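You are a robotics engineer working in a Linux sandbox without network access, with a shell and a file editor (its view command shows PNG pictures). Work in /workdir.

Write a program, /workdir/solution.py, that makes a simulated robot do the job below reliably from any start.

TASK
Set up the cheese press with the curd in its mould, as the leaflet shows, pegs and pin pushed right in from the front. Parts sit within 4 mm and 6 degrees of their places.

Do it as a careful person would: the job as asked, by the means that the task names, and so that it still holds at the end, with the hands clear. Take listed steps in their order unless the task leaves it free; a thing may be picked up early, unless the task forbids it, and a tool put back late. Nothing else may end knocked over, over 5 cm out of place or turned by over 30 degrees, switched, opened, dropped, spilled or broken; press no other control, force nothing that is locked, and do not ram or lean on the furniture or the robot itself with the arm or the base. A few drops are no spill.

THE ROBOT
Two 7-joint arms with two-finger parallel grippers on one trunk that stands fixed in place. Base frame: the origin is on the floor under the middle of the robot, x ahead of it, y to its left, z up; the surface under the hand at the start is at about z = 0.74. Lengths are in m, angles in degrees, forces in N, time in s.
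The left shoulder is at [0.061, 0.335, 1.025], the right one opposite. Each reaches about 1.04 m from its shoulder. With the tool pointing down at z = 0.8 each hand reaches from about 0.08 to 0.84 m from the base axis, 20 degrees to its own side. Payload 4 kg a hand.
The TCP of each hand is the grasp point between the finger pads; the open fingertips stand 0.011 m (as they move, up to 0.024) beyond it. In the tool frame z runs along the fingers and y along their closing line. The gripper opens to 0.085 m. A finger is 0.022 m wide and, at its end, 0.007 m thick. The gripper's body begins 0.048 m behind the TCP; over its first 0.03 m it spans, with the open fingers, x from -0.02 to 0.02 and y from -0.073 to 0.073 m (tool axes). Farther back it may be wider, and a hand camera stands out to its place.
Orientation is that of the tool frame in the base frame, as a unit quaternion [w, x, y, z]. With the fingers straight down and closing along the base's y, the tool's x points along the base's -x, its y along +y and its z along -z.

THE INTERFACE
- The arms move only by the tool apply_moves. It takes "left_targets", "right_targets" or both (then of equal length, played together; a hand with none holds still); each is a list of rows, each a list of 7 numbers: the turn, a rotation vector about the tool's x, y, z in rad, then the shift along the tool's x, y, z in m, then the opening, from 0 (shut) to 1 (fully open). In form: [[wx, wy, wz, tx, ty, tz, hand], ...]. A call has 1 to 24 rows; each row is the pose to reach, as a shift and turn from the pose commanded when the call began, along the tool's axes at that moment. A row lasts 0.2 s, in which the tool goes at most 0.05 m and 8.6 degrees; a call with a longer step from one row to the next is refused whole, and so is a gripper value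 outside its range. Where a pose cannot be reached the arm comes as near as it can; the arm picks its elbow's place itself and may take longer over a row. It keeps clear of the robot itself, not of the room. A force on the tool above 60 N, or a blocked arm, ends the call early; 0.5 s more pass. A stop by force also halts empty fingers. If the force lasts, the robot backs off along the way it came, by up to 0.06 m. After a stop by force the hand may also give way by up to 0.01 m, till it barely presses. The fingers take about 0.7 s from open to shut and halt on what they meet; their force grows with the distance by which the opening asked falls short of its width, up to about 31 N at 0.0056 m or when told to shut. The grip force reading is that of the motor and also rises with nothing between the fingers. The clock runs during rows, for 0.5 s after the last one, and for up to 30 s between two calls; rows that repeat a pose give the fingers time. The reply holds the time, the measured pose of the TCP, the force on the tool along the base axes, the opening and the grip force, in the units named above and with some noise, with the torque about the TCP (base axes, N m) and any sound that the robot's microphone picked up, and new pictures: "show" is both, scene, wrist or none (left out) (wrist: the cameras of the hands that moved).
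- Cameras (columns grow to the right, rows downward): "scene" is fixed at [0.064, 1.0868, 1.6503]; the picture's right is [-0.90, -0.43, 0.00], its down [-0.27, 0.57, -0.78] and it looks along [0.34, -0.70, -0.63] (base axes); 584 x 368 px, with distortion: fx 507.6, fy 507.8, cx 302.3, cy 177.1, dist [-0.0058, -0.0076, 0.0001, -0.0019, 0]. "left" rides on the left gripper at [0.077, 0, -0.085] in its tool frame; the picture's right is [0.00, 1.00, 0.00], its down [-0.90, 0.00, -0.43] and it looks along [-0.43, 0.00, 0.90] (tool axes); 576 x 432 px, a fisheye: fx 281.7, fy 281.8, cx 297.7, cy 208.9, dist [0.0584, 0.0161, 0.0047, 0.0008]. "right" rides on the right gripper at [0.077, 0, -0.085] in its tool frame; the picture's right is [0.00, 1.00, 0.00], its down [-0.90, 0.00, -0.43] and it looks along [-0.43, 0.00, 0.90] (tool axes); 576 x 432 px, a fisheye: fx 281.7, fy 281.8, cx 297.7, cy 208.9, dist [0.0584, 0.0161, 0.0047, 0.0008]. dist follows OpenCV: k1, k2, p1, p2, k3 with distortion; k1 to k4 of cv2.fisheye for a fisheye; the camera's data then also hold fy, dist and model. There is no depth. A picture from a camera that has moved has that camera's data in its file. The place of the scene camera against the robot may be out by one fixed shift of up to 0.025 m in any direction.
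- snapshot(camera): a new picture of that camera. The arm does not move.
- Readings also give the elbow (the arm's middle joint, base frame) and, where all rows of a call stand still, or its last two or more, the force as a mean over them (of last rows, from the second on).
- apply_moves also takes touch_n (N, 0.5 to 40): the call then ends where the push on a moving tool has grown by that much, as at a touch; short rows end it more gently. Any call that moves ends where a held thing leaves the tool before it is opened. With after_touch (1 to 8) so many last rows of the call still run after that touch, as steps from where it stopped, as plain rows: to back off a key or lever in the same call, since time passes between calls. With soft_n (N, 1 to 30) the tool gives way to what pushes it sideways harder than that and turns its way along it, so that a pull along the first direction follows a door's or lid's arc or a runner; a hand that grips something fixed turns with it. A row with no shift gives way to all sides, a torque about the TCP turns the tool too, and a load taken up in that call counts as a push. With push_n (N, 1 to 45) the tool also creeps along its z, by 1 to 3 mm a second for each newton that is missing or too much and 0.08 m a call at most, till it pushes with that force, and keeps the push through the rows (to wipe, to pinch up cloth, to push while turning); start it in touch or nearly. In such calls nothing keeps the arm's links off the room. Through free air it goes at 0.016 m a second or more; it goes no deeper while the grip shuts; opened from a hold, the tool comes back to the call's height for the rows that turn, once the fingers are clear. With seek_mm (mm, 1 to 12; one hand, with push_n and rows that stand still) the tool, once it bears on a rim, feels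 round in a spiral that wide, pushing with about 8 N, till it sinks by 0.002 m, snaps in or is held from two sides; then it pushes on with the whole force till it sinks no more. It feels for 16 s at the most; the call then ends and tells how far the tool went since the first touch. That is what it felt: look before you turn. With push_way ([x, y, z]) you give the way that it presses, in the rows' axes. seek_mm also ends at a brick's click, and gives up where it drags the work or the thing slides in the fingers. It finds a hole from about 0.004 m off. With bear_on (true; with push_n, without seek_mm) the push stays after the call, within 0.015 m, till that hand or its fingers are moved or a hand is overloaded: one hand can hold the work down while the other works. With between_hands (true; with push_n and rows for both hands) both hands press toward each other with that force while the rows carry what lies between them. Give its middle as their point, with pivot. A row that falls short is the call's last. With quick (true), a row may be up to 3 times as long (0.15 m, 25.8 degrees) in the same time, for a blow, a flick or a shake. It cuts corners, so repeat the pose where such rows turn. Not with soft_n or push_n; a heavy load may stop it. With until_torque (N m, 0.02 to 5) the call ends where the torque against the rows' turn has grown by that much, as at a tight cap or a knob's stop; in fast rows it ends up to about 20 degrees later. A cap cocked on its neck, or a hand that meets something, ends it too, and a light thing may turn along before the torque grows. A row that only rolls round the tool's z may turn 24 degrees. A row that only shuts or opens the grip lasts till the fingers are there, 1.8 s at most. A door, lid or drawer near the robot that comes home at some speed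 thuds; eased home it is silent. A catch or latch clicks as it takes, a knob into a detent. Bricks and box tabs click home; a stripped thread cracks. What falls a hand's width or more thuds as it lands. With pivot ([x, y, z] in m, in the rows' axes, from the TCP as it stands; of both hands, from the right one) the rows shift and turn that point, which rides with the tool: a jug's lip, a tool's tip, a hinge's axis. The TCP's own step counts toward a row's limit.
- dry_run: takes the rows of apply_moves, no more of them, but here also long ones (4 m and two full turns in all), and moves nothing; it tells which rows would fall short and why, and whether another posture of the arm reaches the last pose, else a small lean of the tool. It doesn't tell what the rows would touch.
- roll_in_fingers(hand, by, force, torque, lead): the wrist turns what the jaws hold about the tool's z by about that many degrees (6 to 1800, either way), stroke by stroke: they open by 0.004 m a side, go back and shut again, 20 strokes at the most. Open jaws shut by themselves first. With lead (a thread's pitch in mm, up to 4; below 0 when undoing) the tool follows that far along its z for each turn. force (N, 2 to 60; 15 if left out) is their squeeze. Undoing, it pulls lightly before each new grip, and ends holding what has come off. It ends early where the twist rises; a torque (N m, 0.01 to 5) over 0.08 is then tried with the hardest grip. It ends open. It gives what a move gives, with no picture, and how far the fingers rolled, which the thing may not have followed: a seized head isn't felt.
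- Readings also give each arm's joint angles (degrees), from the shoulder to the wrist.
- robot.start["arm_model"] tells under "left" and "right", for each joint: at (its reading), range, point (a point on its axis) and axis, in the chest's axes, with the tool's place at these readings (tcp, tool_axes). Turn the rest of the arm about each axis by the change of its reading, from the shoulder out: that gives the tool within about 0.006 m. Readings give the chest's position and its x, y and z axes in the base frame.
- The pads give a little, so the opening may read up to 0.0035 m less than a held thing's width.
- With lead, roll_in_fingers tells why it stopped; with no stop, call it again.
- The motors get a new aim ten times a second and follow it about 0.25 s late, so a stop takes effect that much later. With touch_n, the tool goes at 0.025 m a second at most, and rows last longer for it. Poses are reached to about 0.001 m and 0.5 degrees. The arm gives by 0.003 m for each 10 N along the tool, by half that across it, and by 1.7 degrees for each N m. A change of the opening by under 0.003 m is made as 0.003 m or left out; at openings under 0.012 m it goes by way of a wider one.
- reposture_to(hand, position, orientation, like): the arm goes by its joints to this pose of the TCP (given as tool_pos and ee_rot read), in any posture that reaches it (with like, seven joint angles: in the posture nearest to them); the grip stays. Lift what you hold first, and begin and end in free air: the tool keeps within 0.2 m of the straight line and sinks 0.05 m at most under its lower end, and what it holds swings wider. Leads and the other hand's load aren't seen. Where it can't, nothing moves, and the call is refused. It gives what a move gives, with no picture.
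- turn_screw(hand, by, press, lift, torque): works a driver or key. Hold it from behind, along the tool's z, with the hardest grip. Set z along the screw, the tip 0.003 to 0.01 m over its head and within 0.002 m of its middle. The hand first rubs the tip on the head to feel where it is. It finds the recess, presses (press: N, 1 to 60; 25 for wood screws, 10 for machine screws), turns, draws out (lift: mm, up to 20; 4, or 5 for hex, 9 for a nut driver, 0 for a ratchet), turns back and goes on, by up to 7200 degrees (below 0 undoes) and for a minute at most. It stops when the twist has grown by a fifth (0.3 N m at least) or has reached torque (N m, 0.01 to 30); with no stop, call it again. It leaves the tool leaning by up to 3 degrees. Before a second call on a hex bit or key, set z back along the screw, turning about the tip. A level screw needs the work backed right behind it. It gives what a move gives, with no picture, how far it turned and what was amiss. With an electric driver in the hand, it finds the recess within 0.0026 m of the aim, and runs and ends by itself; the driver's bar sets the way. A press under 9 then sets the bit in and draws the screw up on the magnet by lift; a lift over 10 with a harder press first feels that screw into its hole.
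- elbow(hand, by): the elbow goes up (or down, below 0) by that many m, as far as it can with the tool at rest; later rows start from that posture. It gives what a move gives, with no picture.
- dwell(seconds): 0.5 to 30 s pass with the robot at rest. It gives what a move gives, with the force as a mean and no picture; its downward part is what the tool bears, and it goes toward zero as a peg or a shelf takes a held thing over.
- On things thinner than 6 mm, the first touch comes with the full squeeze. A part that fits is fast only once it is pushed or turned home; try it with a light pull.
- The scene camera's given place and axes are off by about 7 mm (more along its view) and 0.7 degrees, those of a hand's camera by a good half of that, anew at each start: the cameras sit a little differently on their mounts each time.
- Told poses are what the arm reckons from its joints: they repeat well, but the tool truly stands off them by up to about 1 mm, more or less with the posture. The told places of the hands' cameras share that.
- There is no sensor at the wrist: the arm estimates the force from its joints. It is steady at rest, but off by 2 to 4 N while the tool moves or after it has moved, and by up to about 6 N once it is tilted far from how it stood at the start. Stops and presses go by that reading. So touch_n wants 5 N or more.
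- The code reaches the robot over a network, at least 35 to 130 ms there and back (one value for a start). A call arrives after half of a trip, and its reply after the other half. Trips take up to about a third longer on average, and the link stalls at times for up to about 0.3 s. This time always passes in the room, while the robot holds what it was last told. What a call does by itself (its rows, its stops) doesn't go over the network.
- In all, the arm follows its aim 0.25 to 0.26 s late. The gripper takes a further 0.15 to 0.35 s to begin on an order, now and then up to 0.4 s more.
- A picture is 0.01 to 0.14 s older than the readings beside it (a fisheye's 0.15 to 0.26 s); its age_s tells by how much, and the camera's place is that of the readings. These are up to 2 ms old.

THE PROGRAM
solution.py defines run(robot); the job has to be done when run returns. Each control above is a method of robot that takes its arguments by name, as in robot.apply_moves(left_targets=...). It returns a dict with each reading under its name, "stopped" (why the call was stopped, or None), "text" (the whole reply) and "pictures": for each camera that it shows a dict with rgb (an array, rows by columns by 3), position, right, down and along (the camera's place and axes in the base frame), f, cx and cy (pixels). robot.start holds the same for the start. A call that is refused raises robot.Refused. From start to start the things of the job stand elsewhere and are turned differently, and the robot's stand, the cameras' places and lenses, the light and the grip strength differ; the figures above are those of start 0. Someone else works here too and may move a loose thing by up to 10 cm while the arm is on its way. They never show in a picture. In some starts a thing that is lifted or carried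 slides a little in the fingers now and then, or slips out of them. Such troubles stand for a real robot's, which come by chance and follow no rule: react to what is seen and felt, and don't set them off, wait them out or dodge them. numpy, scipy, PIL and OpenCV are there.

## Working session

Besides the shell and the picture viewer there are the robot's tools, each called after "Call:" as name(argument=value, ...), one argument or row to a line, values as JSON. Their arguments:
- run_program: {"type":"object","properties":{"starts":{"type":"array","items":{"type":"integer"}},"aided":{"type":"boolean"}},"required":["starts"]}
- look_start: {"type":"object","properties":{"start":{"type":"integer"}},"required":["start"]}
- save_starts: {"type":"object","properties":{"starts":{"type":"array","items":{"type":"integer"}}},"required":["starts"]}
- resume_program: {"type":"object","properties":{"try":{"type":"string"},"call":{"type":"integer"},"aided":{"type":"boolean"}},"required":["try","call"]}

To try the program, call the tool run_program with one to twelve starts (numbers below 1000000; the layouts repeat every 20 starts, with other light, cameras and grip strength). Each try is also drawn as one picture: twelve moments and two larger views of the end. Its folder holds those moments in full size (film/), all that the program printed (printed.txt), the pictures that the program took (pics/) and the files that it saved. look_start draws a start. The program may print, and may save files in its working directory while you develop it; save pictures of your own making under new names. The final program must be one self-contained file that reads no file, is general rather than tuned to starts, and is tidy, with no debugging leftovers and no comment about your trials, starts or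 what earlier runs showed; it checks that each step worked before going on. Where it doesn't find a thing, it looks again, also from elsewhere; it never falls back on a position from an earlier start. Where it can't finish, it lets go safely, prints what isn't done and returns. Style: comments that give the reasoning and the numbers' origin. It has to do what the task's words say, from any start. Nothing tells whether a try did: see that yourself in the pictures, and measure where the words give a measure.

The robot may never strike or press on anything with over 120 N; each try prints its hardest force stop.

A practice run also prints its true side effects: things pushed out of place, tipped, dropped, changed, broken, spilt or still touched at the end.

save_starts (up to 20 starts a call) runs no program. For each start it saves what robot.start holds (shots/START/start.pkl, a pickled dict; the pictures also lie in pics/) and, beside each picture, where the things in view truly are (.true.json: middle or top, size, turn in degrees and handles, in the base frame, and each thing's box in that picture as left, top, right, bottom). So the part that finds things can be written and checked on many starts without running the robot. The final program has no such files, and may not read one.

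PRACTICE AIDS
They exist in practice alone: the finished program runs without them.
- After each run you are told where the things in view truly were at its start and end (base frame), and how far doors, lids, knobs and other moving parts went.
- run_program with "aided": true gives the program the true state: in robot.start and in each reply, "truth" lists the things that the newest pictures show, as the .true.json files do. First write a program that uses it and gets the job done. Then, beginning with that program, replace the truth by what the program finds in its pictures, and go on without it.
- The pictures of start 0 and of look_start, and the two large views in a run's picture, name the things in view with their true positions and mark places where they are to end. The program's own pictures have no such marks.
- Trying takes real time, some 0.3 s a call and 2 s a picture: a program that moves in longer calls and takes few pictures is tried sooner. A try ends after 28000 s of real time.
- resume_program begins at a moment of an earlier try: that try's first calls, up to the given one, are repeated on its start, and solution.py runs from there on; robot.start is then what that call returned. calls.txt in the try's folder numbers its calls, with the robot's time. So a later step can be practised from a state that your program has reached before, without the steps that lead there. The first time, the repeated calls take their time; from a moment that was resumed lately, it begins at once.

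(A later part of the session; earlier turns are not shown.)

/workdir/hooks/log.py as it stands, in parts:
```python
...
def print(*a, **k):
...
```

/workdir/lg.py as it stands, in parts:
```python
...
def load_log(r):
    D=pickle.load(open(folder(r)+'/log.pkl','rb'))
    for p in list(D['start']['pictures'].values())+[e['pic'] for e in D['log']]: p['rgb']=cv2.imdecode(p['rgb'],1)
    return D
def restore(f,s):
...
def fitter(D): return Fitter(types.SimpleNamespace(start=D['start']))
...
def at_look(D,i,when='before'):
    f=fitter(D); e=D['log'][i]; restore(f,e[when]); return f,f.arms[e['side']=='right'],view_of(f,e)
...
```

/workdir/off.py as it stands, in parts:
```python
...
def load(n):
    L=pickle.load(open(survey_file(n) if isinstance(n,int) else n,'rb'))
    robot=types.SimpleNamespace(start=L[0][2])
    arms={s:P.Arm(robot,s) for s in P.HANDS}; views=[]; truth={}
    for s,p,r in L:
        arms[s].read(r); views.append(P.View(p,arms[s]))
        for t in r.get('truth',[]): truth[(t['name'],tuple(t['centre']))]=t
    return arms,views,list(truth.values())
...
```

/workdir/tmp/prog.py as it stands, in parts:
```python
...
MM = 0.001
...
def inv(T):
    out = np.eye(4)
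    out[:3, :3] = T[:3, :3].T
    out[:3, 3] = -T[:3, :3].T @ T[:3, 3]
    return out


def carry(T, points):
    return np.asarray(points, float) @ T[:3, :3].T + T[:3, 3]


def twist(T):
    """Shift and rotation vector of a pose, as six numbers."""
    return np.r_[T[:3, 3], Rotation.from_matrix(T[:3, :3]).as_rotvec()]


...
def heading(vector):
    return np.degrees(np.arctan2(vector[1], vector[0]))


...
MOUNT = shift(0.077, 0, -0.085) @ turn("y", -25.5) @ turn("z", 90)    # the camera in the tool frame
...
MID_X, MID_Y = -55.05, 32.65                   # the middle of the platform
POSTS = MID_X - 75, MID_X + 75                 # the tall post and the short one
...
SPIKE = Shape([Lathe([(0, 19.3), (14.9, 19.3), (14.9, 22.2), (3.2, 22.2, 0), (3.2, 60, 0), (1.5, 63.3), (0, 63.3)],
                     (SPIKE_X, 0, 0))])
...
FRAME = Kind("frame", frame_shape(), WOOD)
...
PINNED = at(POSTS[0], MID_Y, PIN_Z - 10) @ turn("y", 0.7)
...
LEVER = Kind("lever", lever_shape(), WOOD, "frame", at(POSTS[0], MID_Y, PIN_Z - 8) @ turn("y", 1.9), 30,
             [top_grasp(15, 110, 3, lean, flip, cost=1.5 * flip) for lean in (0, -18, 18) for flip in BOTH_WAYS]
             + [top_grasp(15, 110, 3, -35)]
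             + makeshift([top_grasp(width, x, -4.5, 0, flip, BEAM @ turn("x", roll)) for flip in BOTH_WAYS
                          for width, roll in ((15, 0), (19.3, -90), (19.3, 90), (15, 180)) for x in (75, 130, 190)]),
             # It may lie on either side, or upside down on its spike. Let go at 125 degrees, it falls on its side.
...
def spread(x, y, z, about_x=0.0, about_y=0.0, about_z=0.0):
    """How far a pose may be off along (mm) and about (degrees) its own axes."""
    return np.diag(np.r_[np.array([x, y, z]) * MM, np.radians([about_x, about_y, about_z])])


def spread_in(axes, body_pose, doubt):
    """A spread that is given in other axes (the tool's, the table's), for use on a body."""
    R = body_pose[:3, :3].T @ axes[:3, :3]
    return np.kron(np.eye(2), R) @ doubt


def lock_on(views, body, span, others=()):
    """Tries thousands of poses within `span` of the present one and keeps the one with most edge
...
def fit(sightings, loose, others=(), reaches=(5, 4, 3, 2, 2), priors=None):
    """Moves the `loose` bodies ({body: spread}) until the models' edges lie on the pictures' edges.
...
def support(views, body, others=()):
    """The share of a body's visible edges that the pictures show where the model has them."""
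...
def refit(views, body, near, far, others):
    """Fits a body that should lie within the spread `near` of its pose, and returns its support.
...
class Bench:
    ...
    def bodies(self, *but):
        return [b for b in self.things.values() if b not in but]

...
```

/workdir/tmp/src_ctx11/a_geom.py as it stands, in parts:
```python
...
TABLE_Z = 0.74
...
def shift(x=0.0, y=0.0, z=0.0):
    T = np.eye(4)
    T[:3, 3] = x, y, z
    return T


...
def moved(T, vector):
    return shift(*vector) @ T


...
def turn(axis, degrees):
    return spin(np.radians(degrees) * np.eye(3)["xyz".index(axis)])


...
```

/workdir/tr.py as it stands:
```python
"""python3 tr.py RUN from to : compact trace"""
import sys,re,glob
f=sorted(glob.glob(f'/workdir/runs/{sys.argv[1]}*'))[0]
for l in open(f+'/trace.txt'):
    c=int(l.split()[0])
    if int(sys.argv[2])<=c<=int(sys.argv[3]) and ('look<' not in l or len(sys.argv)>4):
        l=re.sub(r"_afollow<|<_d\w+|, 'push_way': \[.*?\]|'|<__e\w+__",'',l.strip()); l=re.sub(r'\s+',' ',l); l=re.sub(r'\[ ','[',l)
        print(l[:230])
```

View /workdir/tmp/a.png

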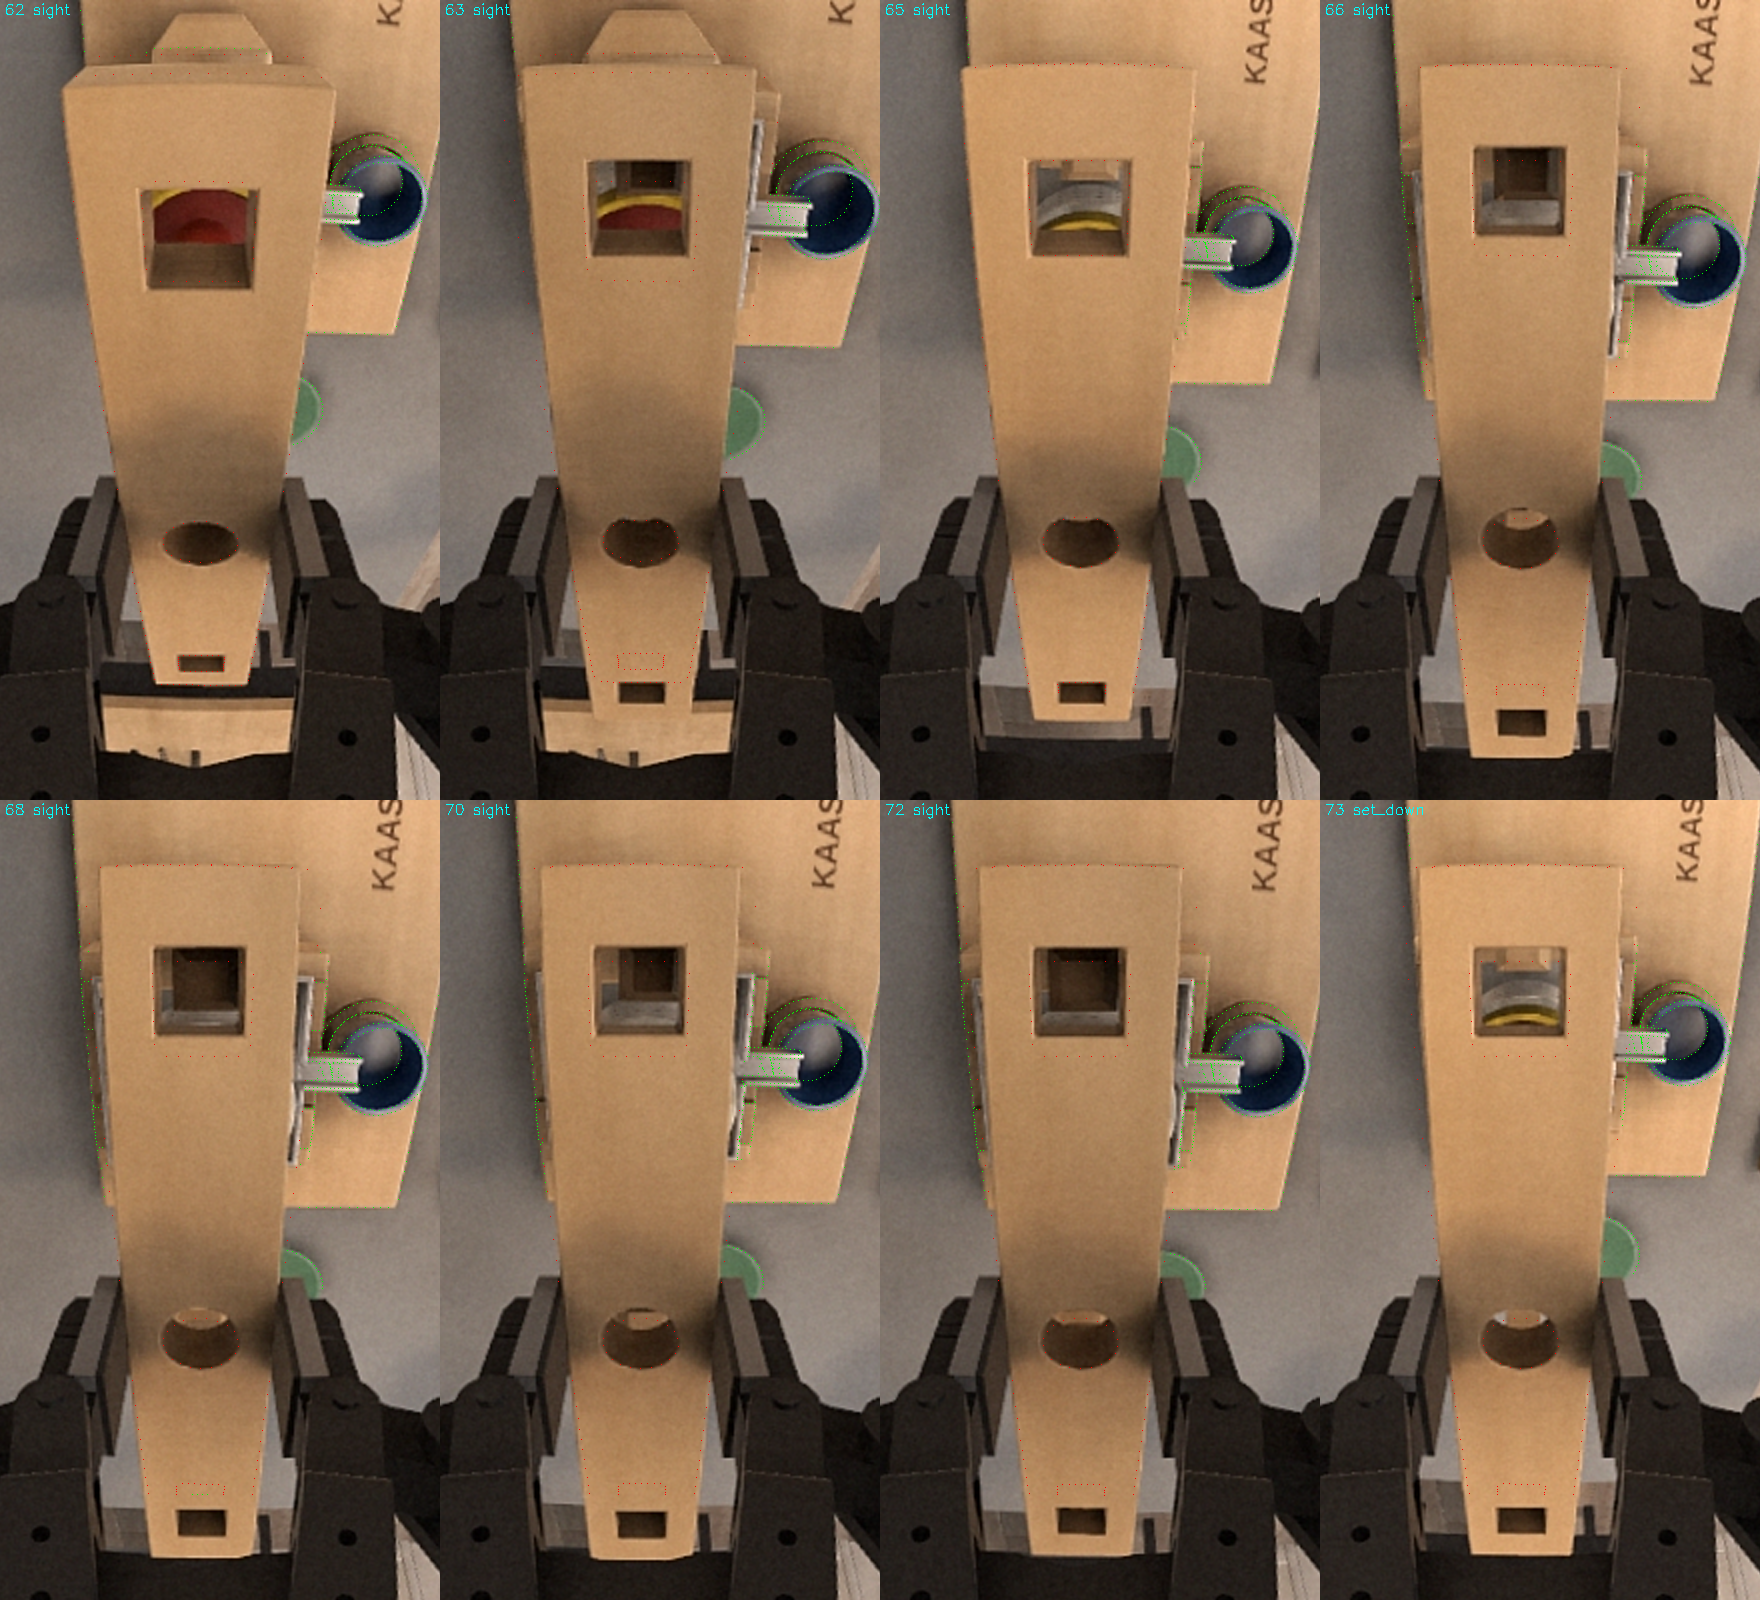

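```bash
cd /workdir; export OMP_NUM_THREADS=1 OPENBLAS_NUM_THREADS=1 PYTHONPATH=$PYTHONPATH:/workdir:/workdir/tmp
grep -h -A1 "^\[guide bar" runs/0[3-6]*/story.txt | grep "^\[guide" | cut -c1-150 | awk '{print}' | grep -c .; grep -H "^\[guide bar" runs/*/story.txt | grep "in-NOT" | cut -c1-220
cat > tmp/t51.py <<'E'
from lg import *
np.set_printoptions(precision=1,suppress=True,linewidth=200)
for r in sorted(glob.glob('/workdir/runs/0[3-6]*/log.pkl')):
    D=pickle.load(open(r,'rb')); L=D['log']
    idx=[i for i,e in enumerate(L) if e['step']=='guide bar' and e['who'].startswith('sight<line_up') and 'after' in e]
    if not idx: continue
    first=[i for i,e in enumerate(L) if e['step']=='guide bar'][0]
    P=lambda i,w='after': L[i][w]['things']['frame'][0]
    tall=np.array([POSTS[0],MID_Y,236])*MM
    ref=[i for i,e in enumerate(L) if e['step'] in('drip pan','mould','liner','curd','follower') and e['who'].startswith(('sight','confirm')) and 'after' in e]
    if not ref: continue
    R=P(ref[-1]); m=np.median([carry(inv(R)@P(i),tall)-tall for i in ref[-12:]],axis=0)
    e=L[idx[0]]; a=e['after']['arms'][e['side']]; g=a['grasp']['T']
    cam=carry(inv(R),(a['hand']@MOUNT)[:3,3])[0]*1e3-MID_X
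    pin=[i for i,e in enumerate(L) if e['step'] in('left peg',) and e['who'].startswith('sight') and 'after' in e]
    print(r.split('/')[-2],e['side'][0],'lean %.0f'%np.degrees(np.arcsin(g[0,2])),'cam %.0f'%cam,'last',(-m)[:2]*1e3,'bar',(carry(inv(R)@P(idx[0]),tall)-tall-m)[:2]*1e3,'peg',(carry(inv(R)@P(pin[0]),tall)-tall-m)[:2]*1e3 if pin else '',len(idx))
E
python3 tmp/t51.py
```

```text
25
runs/063_start175/story.txt:[guide bar c205 L58] r2 L63hold(0 0 0.1 0 0.4 0.1)0.25 in-NOT:62.9 L64SLID(-0.1 0 0.3 0 -8.2 -0.1)0.72 L66hold(-0.1 0 -0.1 0 -0.4 0.3)0.39 in-NOT:62.4 L67hold(-0.2 0 -0.1 -0.1 -0.3 -0.1)0.36 L
043_start22 r lean -18 cam -40 last [-0.1 -0. ] bar [-0.7 -0.5] peg [-0.3  0.5] 1
043_start23 l lean 0 cam 77 last [ 0.4 -0.3] bar [0.3 0.5] peg [-0.2  0.2] 1
043_start27 r lean 0 cam -77 last [-0.2 -0.2] bar [ 0.3 -0.4] peg [0.2 0.5] 1
043_start29 l lean 18 cam 106 last [-0.1 -0. ] bar [ 0.6 -0.1] peg [ 0.4 -0.1] 1
045_start50 l lean 0 cam -79 last [ 0.2 -0.1] bar [-0.6 -0.3] peg [0.1 0.5] 1
045_start51 l lean -18 cam -41 last [ 0.9 -0.1] bar [-0.1  0. ] peg [0.6 0.3] 1
045_start52 r lean 18 cam 106 last [-0.6 -0.2] bar [-0.6  0. ] peg [-0.9 -0.1] 1
045_start53 r lean 18 cam 106 last [-0.   0.1] bar [-0.9 -0.2] peg [-0.1  0.3] 1
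045_start54 r lean 18 cam 106 last [ 0.3 -0.5] bar [ 0.1 -1. ] peg [0.2 0.4] 1
045_start55 r lean 18 cam 107 last [ 0.  -0.2] bar [-0.3  0.5] peg [-0.1  0.4] 1
045_start56 r lean 0 cam 77 last [0.  0.1] bar [0.1 0. ] peg [0.4 0.3] 1
045_start57 r lean 0 cam 78 last [-0.1 -0.2] bar [-0.2 -0.1] peg [0.3 0.5] 1
049_start60 r lean 18 cam 107 last [0. 0.] bar [0.8 0.2] peg [0.1 0.1] 1
049_start61 r lean 18 cam 106 last [-0.6 -0.8] bar [-1.1 -1.5] peg [0.3 0.1] 1
049_start64 r lean 0 cam 78 last [-0.   0.1] bar [ 0.3 -0.7] peg [ 0.5 -0. ] 1
049_start65 r lean 18 cam 108 last [-0.2  1.5] bar [0.3 1.6] peg [-0.3  0.4] 3
049_start66 l lean 18 cam 107 last [ 0.2 -1.2] bar [0.8 0.4] peg [0.6 0.1] 1
049_start68 r lean 0 cam -77 last [-0.6  0. ] bar [-0.8 -0.1] peg [-0.4  0.7] 1
049_start78 l lean 18 cam 107 last [-0.1  0.3] bar [0.2 0.2] peg [0.2 0.4] 1
049_start79 l lean 18 cam 107 last [ 0.  -0.1] bar [ 0.1 -0.4] peg [0.3 0.1] 1
050_start82 r lean 18 cam 107 last [ 0.2 -0.1] bar [ 0.  -0.3] peg  1
050_start83 l lean 0 cam 77 last [-0.2 -0.5] bar [0.1 0. ] peg [-0.5 -0.4] 1
050_start87 r lean 0 cam -77 last [ 0.4 -0. ] bar [ 0.9 -0.2] peg [0.5 0.5] 1
050_start89 l lean 18 cam 107 last [0. 0.] bar [0.3 0.3] peg [-0.   0.9] 1
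050_start92 l lean 0 cam -77 last [ 0.4 -0.2] bar [0.3 0.3] peg [0.2 0. ] 1
050_start93 r lean 18 cam 106 last [0.1 0.1] bar [-0.6 -0.1] peg [-0.8  0.2] 1
051_start82 r lean 18 cam 107 last [ 0.4 -0.5] bar [ 0.6 -0.5] peg [ 0.8 -0.3] 1
051_start87 r lean 0 cam -76 last [0.6 0.4] bar [1.1 0.3] peg [0.4 0.7] 1
051_start92 l lean 18 cam 106 last [ 0.1 -0.4] bar [0.5 0.2] peg [-0.4  0.1] 1
051_start93 r lean 18 cam 106 last [ 0.1 -0.4] bar [-0.2 -0.1] peg [-0.6 -0.1] 1
051_start95 r lean 18 cam 106 last [-0.1 -0.3] bar [-0.3 -0.6] peg [-0.1 -0.6] 1
051_start96 r lean 0 cam -76 last [ 0.2 -0. ] bar [ 1.7 -1.3] peg [0.3 0.4] 1
057_start101 r lean 18 cam 107 last [0.3 0. ] bar [ 0.5 -0.3] peg [-0.  -0.3] 1
057_start103 l lean 0 cam 76 last [-0.   0.3] bar [-0.5 -0.3] peg [-0.3 -0.1] 1
057_start104 r lean 18 cam 107 last [ 0.1 -0.4] bar [ 0.4 -0.9] peg [-0.3 -0. ] 1
057_start106 l lean 18 cam 106 last [-0.1 -0. ] bar [-0.4 -0.9] peg [-0.2  0.2] 1
057_start110 l lean 0 cam -77 last [0.1 0.1] bar [-0.1 -0.6] peg [-0.4  0.9] 1
057_start111 l lean -18 cam -41 last [0.8 0.5] bar [ 0.3 -0.3] peg [-0.4  0.8] 1
057_start114 r lean -18 cam -38 last [ 0.  -0.2] bar [-0.5 -0.3] peg [0.  0.8] 1
059_start150 l lean 0 cam -77 last [ 0.5 -0. ] bar [-0.1  0.3] peg [0.2 0.6] 1
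059_start153 r lean 18 cam 105 last [ 0.1 -0.1] bar [-0.3 -0.3] peg [-0.4 -0. ] 1
059_start170 l lean 0 cam -78 last [ 0.4 -0.1] bar [0.6 0. ] peg [0.3 0.4] 1
063_start171 l lean 0 cam 77 last [-0.5 -0.1] bar [-0.5 -0.1] peg [-0.3  0.3] 1
063_start175 r lean 18 cam 107 last [-0.3  0.3] bar [0.4 2.7] peg [ 0.7 -0. ] 7
063_start190 l lean 0 cam -78 last [ 0.4 -0. ] bar [0.4 0.1] peg [-0.3  0.6] 1
```

```bash
cd /workdir; export OMP_NUM_THREADS=1 OPENBLAS_NUM_THREADS=1 PYTHONPATH=$PYTHONPATH:/workdir:/workdir/tmp
cat > tmp/t52.py <<'E'
from lg import *
np.set_printoptions(precision=1,suppress=True,linewidth=200)
D=load_log(sys.argv[1])
for i in range(int(sys.argv[2]),len(D['log'])):
    e=D['log'][i]; f=fitter(D); restore(f,e['after']); F=f.things[FRAME].T; lv=f.things[LEVER]
    T=inv(F)@lv.world
    print(i,e['call'],e['side'][0],e['who'][:25],'frame',F[:2,3]*1e3,'yaw %.2f'%heading(F[:3,0]),'spike y %.1f'%(carry(T,SPIKE.middle)[1]*1e3-MID_Y),'lever',twist(inv(PINNED)@T)*[1e3,1e3,1e3,57.3,57.3,57.3])
E
python3 tmp/t52.py 063_start171 127; python3 tr.py 063_start171 590 632 | cut -c1-200
```

```text
127 495 l sight<bring<put frame [508.7 113.6] yaw -93.56 spike y 4.0 lever [ 1.2  4.  45.2 -1.   1.5 -0.1]
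128 497 l sight<line_up<slide_in frame [509.  113.7] yaw -93.55 spike y 0.5 lever [ 0.5 -1.3 32.6 -0.1  1.1  0.4]
129 500 l sight<slide_in<_dinsert frame [508.8 113.4] yaw -93.55 spike y -0.5 lever [ 0.1  1.1  6.8  0.4  1.2 -0.3]
130 503 l sight<line_up<slide_in frame [508.8 113.6] yaw -93.55 spike y 0.7 lever [ 0.9 -0.3 30.9  0.2  0.9  0.2]
131 506 l sight<slide_in<_dinsert frame [509.1 113.6] yaw -93.54 spike y -1.1 lever [ 1.4  0.3  6.  -0.1  1.1 -0.3]
132 509 l sight<line_up<slide_in frame [509.  113.6] yaw -93.54 spike y 0.1 lever [ 0.8 -0.9 32.8 -0.   1.6  0.2]
133 512 l sight<slide_in<_dinsert frame [509.  113.4] yaw -93.53 spike y 0.6 lever [-1.6  0.   5.5 -0.2  0.9  0.1]
134 515 l confirm<put<advance<_few frame [509.  113.5] yaw -93.54 spike y -1.5 lever [-1.4  1.   2.4  3.7  0.7  0. ]
135 521 l hover<gripping<__enter__ frame [509.  113.5] yaw -93.54 spike y -1.5 lever [-1.4  1.   2.4  3.7  0.7  0. ]
136 524 l gripping<__enter__<take<_ frame [509.  113.5] yaw -93.54 spike y -1.5 lever [-1.4  1.   2.4  3.7  0.7  0. ]
137 528 l take<_dtake<advance<_few frame [509.  113.5] yaw -93.54 spike y -1.5 lever [-1.4  1.   2.4  3.7  0.7  0. ]
138 532 l sight<bring<put frame [509.9 113.1] yaw -93.55 spike y -0.4 lever [-2.   1.   2.7  3.6  1.2  0.2]
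139 543 l sight<line_up<push_in frame [510.3 113.2] yaw -93.56 spike y -1.2 lever [-1.9  1.   2.8  3.6  1.4  0. ]
140 554 l push_in<_dpush<<genexpr>< frame [510.4 112.9] yaw -93.59 spike y 0.0 lever [ 0.  0.  0.  0. -0.  0.]
141 560 l push_in<_dpush<<genexpr>< frame [510.3 112.9] yaw -93.60 spike y 0.0 lever [ 0.  0. -0. -0. -0. -0.]
142 568 l push_in<_dpush<<genexpr>< frame [510.4 113. ] yaw -93.64 spike y 0.0 lever [ 0.  0.  0. -0.  0.  0.]
143 578 l push_in<_dpush<<genexpr>< frame [510.3 113. ] yaw -93.65 spike y -0.0 lever [ 0. -0. -0.  0. -0. -0.]
144 590 l push_in<_dpush<<genexpr>< frame [510.5 112.8] yaw -93.67 spike y -0.4 lever [-0.   0.4  1.7 -0.   0.5 -0.2]
145 597 l confirm<put<advance<_few frame [510.7 113.1] yaw -93.68 spike y -1.0 lever [ 0.2  0.4  1.5  0.   0.4 -0.3]
146 600 l look_at<confirm<put<advan frame [510.7 113.1] yaw -93.68 spike y -1.0 lever [ 0.2  0.4  1.5  0.   0.4 -0.3]
147 603 l look_at<confirm<put<advan frame [510.  113.3] yaw -93.64 spike y 6.5 lever [-0.1 -0.1  1.5 -0.1  0.8  1.4]
148 607 l centre_lever<_dcentre<kee frame [509.6 113.7] yaw -93.64 spike y 6.7 lever [-0.2 -0.1  1.5 -0.2  0.9  1.4]
149 613 l centre_lever<_dcentre<kee frame [509.7 113.5] yaw -93.63 spike y 4.2 lever [-0.1  0.  -2.4  0.   0.4  0.9]
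150 616 l centre_lever<_dcentre<kee frame [509.7 113.4] yaw -93.62 spike y 4.1 lever [-0.2  0.  -2.4 -0.   0.3  0.9]
151 622 l centre_lever<_dcentre<kee frame [509.9 113.4] yaw -93.61 spike y 3.0 lever [-0.3  0.1  0.1 -0.   0.3  0.6]
152 625 l centre_lever<_dcentre<kee frame [509.7 113.6] yaw -93.60 spike y 3.3 lever [-0.3  0.1  0.1 -0.   0.6  0.7]
153 631 l centre_lever<_dcentre<kee frame [509.8 113.7] yaw -93.60 spike y 2.1 lever [-0.3  0.   0.1 -0.   0.4  0.4]
154 637 r hover<gripping<__enter__ frame [509.8 113.7] yaw -93.60 spike y 2.1 lever [-0.3  0.   0.1 -0.   0.4  0.4]
155 640 r gripping<__enter__<take<_ frame [509.8 113.7] yaw -93.60 spike y 2.1 lever [-0.3  0.   0.1 -0.   0.4  0.4]
156 644 r take<_dtake<advance<_few frame [509.8 113.7] yaw -93.60 spike y 2.1 lever [-0.3  0.   0.1 -0.   0.4  0.4]
157 647 r sight<bring<put frame [511.4 113.5] yaw -93.58 spike y 2.4 lever [-0.2 -0.  -0.1  0.   0.5  0.5]
158 649 r sight<line_up<slide_in frame [511.8 113.2] yaw -93.57 spike y 2.2 lever [-0.6 -0.  -0.3  0.   0.7  0.5]
159 653 r sight<slide_in<_dinsert frame [511.4 113.3] yaw -93.56 spike y 1.9 lever [-0.6 -0.  -0.1  0.1  0.4  0.4]
160 656 r confirm<put<advance<_few frame [511.5 113.7] yaw -93.50 spike y 1.7 lever [-0.4 -0.2 -0.1  0.   0.4  0.4]
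161 660 r hover<gripping<__enter__ frame [511.5 113.7] yaw -93.50 spike y 1.7 lever [-0.4 -0.2 -0.1  0.   0.4  0.4]
162 663 r gripping<__enter__<take<_ frame [511.5 113.7] yaw -93.50 spike y 1.7 lever [-0.4 -0.2 -0.1  0.   0.4  0.4]
163 667 r take<_dtake<advance<_few frame [511.5 113.7] yaw -93.50 spike y 1.7 lever [-0.4 -0.2 -0.1  0.   0.4  0.4]
164 670 r sight<bring<put frame [511.5 113.7] yaw -93.48 spike y 2.3 lever [ 0.8 -1.3 -4.4  0.  -0.9  0.8]
165 672 r sight<line_up<slide_in frame [511.5 113.6] yaw -93.47 spike y 2.0 lever [ 0.5 -1.4 -4.3  0.  -1.   0.7]
166 675 r sight<slide_in<_dinsert frame [511.5 113.7] yaw -93.45 spike y 2.1 lever [-1.8 -2.3 -0.5  0.1  1.3  1. ]
167 677 r sight<slide_in<_dinsert frame [511.5 113.3] yaw -93.45 spike y 2.2 lever [-2.  -2.3 -0.4  0.1  1.2  1. ]
168 680 r confirm<put<advance<_few frame [511.5 113.5] yaw -93.43 spike y 2.2 lever [-1.8 -2.2 -0.4  0.1  1.3  1. ]
169 683 r look_at<confirm<put<advan frame [511.5 113.5] yaw -93.43 spike y 2.2 lever [-1.8 -2.2 -0.4  0.1  1.3  1. ]
170 686 r look_at<confirm<put<advan frame [511.1 113.5] yaw -93.39 spike y 1.5 lever [-0.5 -0.4  2.6  0.1  1.2  0.4]
591 t=1065 l set_fingers<put<advance 2 [0. 0. 0.] pos [514.3 241.2 984.3] F [0.2, 2.0, -1.0] w 23.0 g 0.2
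592 t=1069 l move<withdraw<put 11 [53.1 0.1 -30.5] pos [454.3 245.4 984.5] F [-1.5, 1.5, -0.9] w 22.7 g 0.1
593 t=1072 r move<lift_off<press_held_down 10 [-31.5 0. -45.1] pos [444.3 66.4 812.7] F [-2.6, -1.4, -2.3] w 0.0 g 20.2
595 t=1077 r travel<park<press_held_down 22 [-95.6 -407.4 -191.7] pos [386.4 -337.7 1024.5] F [-2.6, 0.8, -0.2] w 0.0 g 19.9
596 t=1080 r travel<park<press_held_down 11 [-154.1 99.3 -96.3] pos [359.8 -519.6 1119.5] F [-1.5, 0.4, -1.3] w 0.0 g 20.6
599 t=1086 l travel<look_at<confirm 13 [-151.4 20.4 -58.2] pos [555.4 251.5 1111.9] F [-1.0, 1.0, -0.1] w 22.7 g 0.1
602 t=1091 l travel<look_at<confirm 17 [20. 20.8 0. ] pos [528. 259.1 1112. ] F [-1.8, 1.3, -2.0] w 22.7 g 0.1
604 t=1095 l set_fingers<make_ready<centre_lever 2 [0. 0. 0.] pos [528.1 259.2 1112. ] F [-1.9, 1.1, -1.8] w 31.4 g 0.1
606 t=1098 l travel<centre_lever 10 [193.8 100.3 85.4] pos [537.7 40.7 1026.2] F [-1.9, 2.2, -0.3] w 30.7 g 0.0
608 t=1100 l move<centre_lever 1 [-0.4 -0. -0.5] pos [537.7 41.1 1026.4] F [-1.8, 2.2, -0.3] w 30.7 g 0.1
609 t=1104 l move<centre_lever 13 [0.6 0. 50. ] {touch_n: 7.0} pos [537.9 41.8 976.8] F [-1.5, 1.8, -1.7] w 30.7 g 0.1
610 t=1105 l set_fingers<centre_lever 2 [0. 0. 0.] pos [537.9 41.8 976.9] F [-1.6, 1.8, -1.9] w 15.4 g 17.6
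611 t=1107 l set_fingers<centre_lever 2 [0. 0. 0.] pos [537.9 41.8 976.9] F [-1.5, 1.8, -1.8] w 30.7 g 0.0
612 t=1109 l move<withdraw<centre_lever 9 [-0.6 -0. -50. ] pos [537.2 41.5 1027.7] F [0.2, 2.0, -1.2] w 30.7 g 0.1
614 t=1112 l set_fingers<make_ready<centre_lever 2 [0. 0. 0.] pos [537.4 41.4 1027.3] F [0.1, 2.0, -1.2] w 30.7 g 0.0
615 t=1113 l travel<centre_lever 5 [0.1 -0.4 0.1] pos [537.4 41.5 1027.3] F [0.1, 1.9, -1.1] w 30.7 g 0.0
617 t=1116 l move<centre_lever 1 [0.2 -0.4 0.3] pos [538.5 41.2 1026. ] F [-0.5, 1.8, -0.3] w 30.7 g 0.1
618 t=1119 l move<centre_lever 13 [0.6 -0. 50. ] {touch_n: 7.0} pos [538.3 41.1 976.5] F [-2.3, -0.6, -0.8] w 30.7 g 0.0
619 t=1121 l set_fingers<centre_lever 2 [0. 0. 0.] pos [538.5 41. 976.9] F [-2.1, -0.6, -0.9] w 15.4 g 17.1
620 t=1122 l set_fingers<centre_lever 2 [0. 0. 0.] pos [538.5 41. 976.9] F [-2.4, -0.5, -0.8] w 30.7 g 0.1
621 t=1125 l move<withdraw<centre_lever 9 [-0.6 0. -50. ] pos [538.3 41.2 1026.7] F [-1.2, -0.6, -1.9] w 30.7 g 0.1
623 t=1127 l set_fingers<make_ready<centre_lever 2 [0. 0. 0.] pos [538.4 41.2 1026.4] F [-0.8, -0.6, -1.8] w 30.7 g 0.1
624 t=1129 l travel<centre_lever 5 [0. 0.3 -0.7] pos [538.1 41.5 1028. ] F [-1.2, 0.7, -1.5] w 30.7 g 0.2
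626 t=1131 l move<centre_lever 1 [0.1 0.2 0.8] pos [538.2 41.8 1026.7] F [-1.3, 0.7, -0.7] w 30.7 g 0.1
627 t=1134 l move<centre_lever 13 [0.6 0. 50. ] {touch_n: 7.0} pos [538. 40.9 976.3] F [-1.5, 1.0, 0.5] w 30.7 g 0.0
628 t=1136 l set_fingers<centre_lever 2 [0. 0. 0.] pos [538.2 40.9 976.5] F [-1.3, 1.2, 0.7] w 15.4 g 17.1
629 t=1138 l set_fingers<centre_lever 2 [0. 0. 0.] pos [538.1 40.9 976.5] F [-1.5, 1.0, 0.5] w 30.7 g 0.1
630 t=1140 l move<withdraw<centre_lever 9 [-0.6 -0. -50. ] pos [537.3 41.2 1026.6] F [-1.1, 2.0, -2.3] w 30.7 g 0.0
```

```bash
cd /workdir; export OMP_NUM_THREADS=1 OPENBLAS_NUM_THREADS=1 PYTHONPATH=$PYTHONPATH:/workdir:/workdir/tmp
cat > tmp/t53.py <<'E'
from lg import *
np.set_printoptions(precision=1,suppress=True,linewidth=200)
n=m=0
for r in sorted(glob.glob('/workdir/runs/0[56]*/log.pkl'))[int(sys.argv[1])::2]:
    D=pickle.load(open(r,'rb'))
    for p in D['start']['pictures'].values(): p['rgb']=cv2.imdecode(p['rgb'],1)
    for i,e in enumerate(D['log']):
        if not (e['who'].startswith(('sight','take','set_down')) and e['before']['arms'][e['side']]['held'] and 'after' in e and e['after']['arms'][e['side']]['held']): continue
        e['pic']['rgb']=cv2.imdecode(e['pic']['rgb'],1)
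        f,a,v=at_look(D,i,'after'); b=a.held; o=f.bodies(b); s=support([v],b,o); n+=1
        if 0.25<=s<0.5:
            m+=1; T0=b.T; b.T=a.hold
            lock_on([v],b,spread_in(np.eye(4),b.T,spread(10,0,10,0,15,0)),o)
            fit([(v,b)],{b:spread_in(np.eye(4),b.T,spread(2,0.2,2,1,2,1))},o,(4,3,2,2)); s2=support([v],b,o)
            if s2>s+0.17:
                Dd=b.T@inv(T0); c=np.array([0,0,0.012]); Dd[:3,3]=carry(Dd,c)-c
                print(r.split('/')[-2],i,b.kind.name,e['who'][:22],'%.2f>%.2f'%(s,s2),twist(Dd)*[1e3,1e3,1e3,57.3,57.3,57.3],flush=True)
        e['pic']['rgb']=None
print(n,m)
E
(timeout 280 python3 tmp/t53.py 0 > tmp/o0.txt 2>&1 &  timeout 280 python3 tmp/t53.py 1 > tmp/o1.txt 2>&1; wait); cat tmp/o0.txt tmp/o1.txt
```

```text
057_start103 55 curd take<_dtake<advance<_f 0.36>0.60 [-2.8 -0.3  3.3 -0.5 -8.3 -0.3]
057_start106 95 right peg take<_dtake<advance<_f 0.39>0.58 [ 1.8 -0.  -3.6 -0.   2.4 -0.1]
057_start110 42 mould sight<slide_in<_dinser 0.40>0.67 [-0.7 -0.   0.  -0.  -1.4  0. ]
057_start110 43 mould sight<line_up<slide_in 0.38>0.65 [-0.7 -0.  -0.  -0.  -1.5  0. ]
057_start110 44 mould sight<slide_in<_dinser 0.26>0.62 [-1.8 -0.1 -0.3  0.1 -5.   0. ]
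057_start110 46 mould sight<slide_in<_dinser 0.34>0.55 [-1.1 -0.1 -0.5  0.1 -3.3  0. ]
057_start110 47 mould set_down<advance<_few< 0.34>0.55 [-1.1 -0.1 -0.5  0.1 -3.3  0. ]
057_start110 48 mould sight<bring<put 0.31>0.54 [-1.  -0.1 -0.4  0.1 -3.6  0. ]
057_start110 49 mould sight<slide_in<_dinser 0.32>0.56 [-0.9 -0.1 -0.4  0.1 -3.3  0. ]
057_start114 71 curd take<_dtake<advance<_f 0.42>0.60 [-0.1  0.   0.7 -0.1 -4.1 -0. ]
063_start171 156 large weight take<_dtake<advance<_f 0.40>0.58 [-0.8 -0.   0.1 -0.1  1.9  0. ]
788 134
050_start89 27 mould sight<bring<put 0.45>0.64 [ 0.8 -0.1 -0.2 -0.1 -1.  -0. ]
050_start89 28 mould sight<line_up<slide_in 0.46>0.64 [ 0.9 -0.1 -0.3 -0.1 -0.9 -0. ]
050_start89 29 mould sight<slide_in<_dinser 0.41>0.61 [ 1.1 -0.1 -0.4  0.  -0.8  0. ]
051_start96 163 lever sight<slide_in<_dinser 0.47>0.64 [ 0.4 -0.3  2.3  0.3  5.3  0.2]
051_start96 164 lever sight<line_up<slide_in 0.45>0.63 [ 0.2  0.1  1.9  0.2  5.8 -0. ]
051_start96 170 lever sight<line_up<slide_in 0.39>0.62 [ 0.4 -0.7  5.   0.8  6.   0.4]
051_start96 171 lever sight<slide_in<_dinser 0.36>0.54 [ 0.1 -0.3  2.7 -0.3  3.7  0.1]
051_start96 179 lever sight<bring<put 0.48>0.68 [ 0.1  0.1  1.8 -0.2  1.7 -0.1]
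051_start96 180 lever sight<line_up<slide_in 0.47>0.64 [ 0.1  0.1  1.6 -0.1  1.7 -0.1]
051_start96 181 lever sight<slide_in<_dinser 0.43>0.71 [-0.1 -0.   0.4  0.   2.5 -0. ]
051_start96 182 lever sight<line_up<slide_in 0.42>0.73 [-0.2  0.   0.2  0.1  2.5 -0.1]
051_start96 185 lever sight<slide_in<_dinser 0.34>0.68 [ 0.4 -0.1  0.9 -0.1  2.5  0.1]
051_start96 186 lever sight<line_up<slide_in 0.33>0.72 [ 0.5 -0.   1.  -0.   2.7  0. ]
059_start170 65 left peg sight<line_up<push_in 0.39>0.58 [ 2.8 -0.  -4.4 -0.1 -2.  -0.2]
063_start175 63 guide bar sight<slide_in<_dinser 0.25>0.72 [-0.1  0.   0.2  0.  -8.5 -0.2]
063_start175 66 guide bar sight<slide_in<_dinser 0.39>0.68 [ 1.1  0.   0.4  0.1 -8.4 -0.3]
063_start175 67 guide bar sight<line_up<slide_in 0.36>0.64 [ 1.2  0.   0.6  0.1 -9.   0.1]
063_start175 68 guide bar sight<slide_in<_dinser 0.43>0.67 [ 1.2 -0.   0.4  0.  -9.1 -0.3]
063_start175 69 guide bar sight<line_up<slide_in 0.37>0.65 [ 1.1  0.   0.5  0.1 -8.7  0.1]
063_start175 70 guide bar sight<slide_in<_dinser 0.37>0.65 [ 1.3  0.   0.4 -0.  -9.4  0.1]
063_start175 71 guide bar sight<line_up<slide_in 0.33>0.64 [ 1.3  0.   0.4  0.1 -9.2 -0. ]
063_start175 72 guide bar sight<slide_in<_dinser 0.39>0.69 [ 1.1  0.   0.4  0.1 -8.4 -0.1]
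063_start175 73 guide bar set_down<advance<_few< 0.37>0.66 [ 1.   0.   0.5  0.1 -8.1 -0. ]
063_start175 74 guide bar sight<bring<put 0.33>0.74 [ 1.1  0.   0.5  0.1 -8.  -0.2]
869 127
```

```bash
cd /workdir; export OMP_NUM_THREADS=1 OPENBLAS_NUM_THREADS=1 PYTHONPATH=$PYTHONPATH:/workdir:/workdir/tmp; sed -n 1,110p src/a_geom.py
cat > tmp/t54.py <<'E'
from lg import *
np.set_printoptions(precision=1,suppress=True,linewidth=200)
TOP=np.array([MID_X,MID_Y,220])*MM
A=np.eye(6); A[:3,3:]=np.cross(TOP,np.eye(3)).T
tall=np.array([POSTS[0],MID_Y,236])*MM; res=[]
for r in sorted(glob.glob('/workdir/runs/0[3-6]*/log.pkl')):
    D=pickle.load(open(r,'rb')); L=D['log']
    idx=[i for i,e in enumerate(L) if e['step']=='guide bar' and e['who'].startswith('sight<line_up') and 'after' in e]
    P=lambda i,w='after': L[i][w]['things']['frame'][0]
    ref=[i for i,e in enumerate(L) if e['step'] in('drip pan','mould','liner','curd','follower','left peg','right peg') and e['who'].startswith(('sight','confirm')) and 'after' in e]
    if not idx or len(ref)<10: continue
    for p in D['start']['pictures'].values(): p['rgb']=cv2.imdecode(p['rgb'],1)
    R=P(idx[0]-1,'before'); near_=sorted(ref,key=lambda i:abs(i-idx[0]))[:14]; m=np.median([carry(inv(R)@P(i),tall)-tall for i in near_],axis=0)
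    out=[(carry(inv(R)@P(idx[0]),tall)-tall-m)[:2]*1e3,-m[:2]*1e3]
    for i in (idx[0]-1,idx[0]): L[i]['pic']['rgb']=cv2.imdecode(L[i]['pic']['rgb'],1)
    for sway in (0.25,0.5):
        T=R
        for i in (idx[0]-1,idx[0]):
            f,a,v=at_look(D,i,'after'); F=f.things[FRAME]
            F.T=shift(*T[:2,3],TABLE_Z)@turn('z',heading(T[:3,0]))
            s=refit([v],F,A@spread(1,1,0.7,sway,sway,0.08),spread(6,6,0,0,0,3),f.bodies(F))
            U=turn('z',heading(F.T[:3,0])); T=moved(U,carry(F.T,TOP)-carry(U,TOP))
        out.append((carry(inv(R)@T,tall)-tall-m)[:2]*1e3)
    res.append(out)
    if abs(np.array(out)).max()>1.2: print(r.split('/')[-2],*out,'%.2f'%s,flush=True)
res=np.array(res); np.set_printoptions(precision=2); print(len(res)); print(np.sqrt((res**2).mean(0))); print(abs(res).max(0))
E
python3 tmp/t54.py
```

```text
"""Sets up the cheese press in the leaflet's order.

Each part is modelled as a few simple solids. The hand cameras find it by its colour, and its pose
comes from fitting the model's edges to the pictures. For each part the program picks a hand, a grasp
and a clear route, lines the part up by sight, feels it into its seat, and looks whether it is home.
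Whatever goes wrong is raised as Trouble; the part is then sought and fitted anew.
"""
import itertools
from contextlib import contextmanager, nullcontext, suppress
from functools import cached_property, lru_cache

import cv2
import numpy as np
from scipy.spatial import cKDTree
from scipy.spatial.transform import Rotation

MM = 0.001
HANDS = ("left", "right")
UP = np.array([0.0, 0.0, 1.0])
TABLE_Z = 0.74


# ---------------------------------------------------------------- poses (4 x 4 matrices)

def shift(x=0.0, y=0.0, z=0.0):
    T = np.eye(4)
    T[:3, 3] = x, y, z
    return T


def at(x=0.0, y=0.0, z=0.0):
    """A shift in mm."""
    return shift(x * MM, y * MM, z * MM)


def moved(T, vector):
    return shift(*vector) @ T


def spin(vector):
    T = np.eye(4)
    T[:3, :3] = cv2.Rodrigues(np.array(vector, float))[0]
    return T


def turn(axis, degrees):
    return spin(np.radians(degrees) * np.eye(3)["xyz".index(axis)])


def inv(T):
    out = np.eye(4)
    out[:3, :3] = T[:3, :3].T
    out[:3, 3] = -T[:3, :3].T @ T[:3, 3]
    return out


def carry(T, points):
    return np.asarray(points, float) @ T[:3, :3].T + T[:3, 3]


def twist(T):
    """Shift and rotation vector of a pose, as six numbers."""
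    return np.r_[T[:3, 3], Rotation.from_matrix(T[:3, :3]).as_rotvec()]


def untwist(six):
    return shift(*six[:3]) @ spin(six[3:])


def gap(A, B):
    """Distance (m) and angle (degrees) between two poses."""
    six = twist(inv(A) @ B)
    return length(six[:3]), np.degrees(length(six[3:]))


def heading(vector):
    return np.degrees(np.arctan2(vector[1], vector[0]))


def dot(a, b):
    return np.einsum("...i,...i", a, b)


def length(v):
    return np.sqrt(dot(v, v))


def angle_between(a, b):
    return np.degrees(np.arccos(np.clip(dot(unit(a), unit(b)), -1, 1)))


def unit(v):
    return v / np.maximum(length(v), 1e-12)[..., None]


def within(points, low, high):
    return np.logical_and.reduce([(points[..., k] > low[k]) & (points[..., k] < high[k]) for k in range(len(low))])


# ---------------------------------------------------------------- solids, given in mm

class Box:
    """A block with edges rounded by `bevel`; `T` turns it out of the part's axes."""

    def __init__(self, x, y, z, foot=True, bevel=0.0, T=np.eye(4)):
        self.lo, self.hi = np.sort(np.array([x, y, z], float), axis=1).T * MM
        self.foot, self.bevel, self.T, self.back = foot, bevel * MM, T, inv(T)
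        self.corners = carry(T, list(itertools.product(*zip(self.lo, self.hi))))

    @cached_property
049_start61 [-1.4 -1.5] [-0.9 -0.8] [-1.3 -1.2] [-1.2 -1. ] 0.63
049_start65 [0.3 1.1] [-0.1  0.9] [0.2 1.2] [-0.   1.3] 0.66
049_start66 [0.8 0.4] [ 0.2 -1.2] [0.8 0. ] [ 0.8 -0.6] 0.59
051_start96 [ 1.5 -1.5] [ 0.  -0.3] [ 1.2 -1. ] [ 0.8 -0.6] 0.66
057_start103 [-0.5 -0.4] [-1.6 -0.6] [-0.7 -0.1] [-0.9  0.1] 0.76
063_start175 [0.4 2.7] [-0.3  0.4] [0.4 2.1] [0.5 1.3] 0.68
45
[[0.53 0.69]
 [0.49 0.36]
 [0.51 0.56]
 [0.52 0.47]]
[[1.54 2.75]
 [1.58 1.23]
 [1.27 2.09]
 [1.19 1.33]]
```

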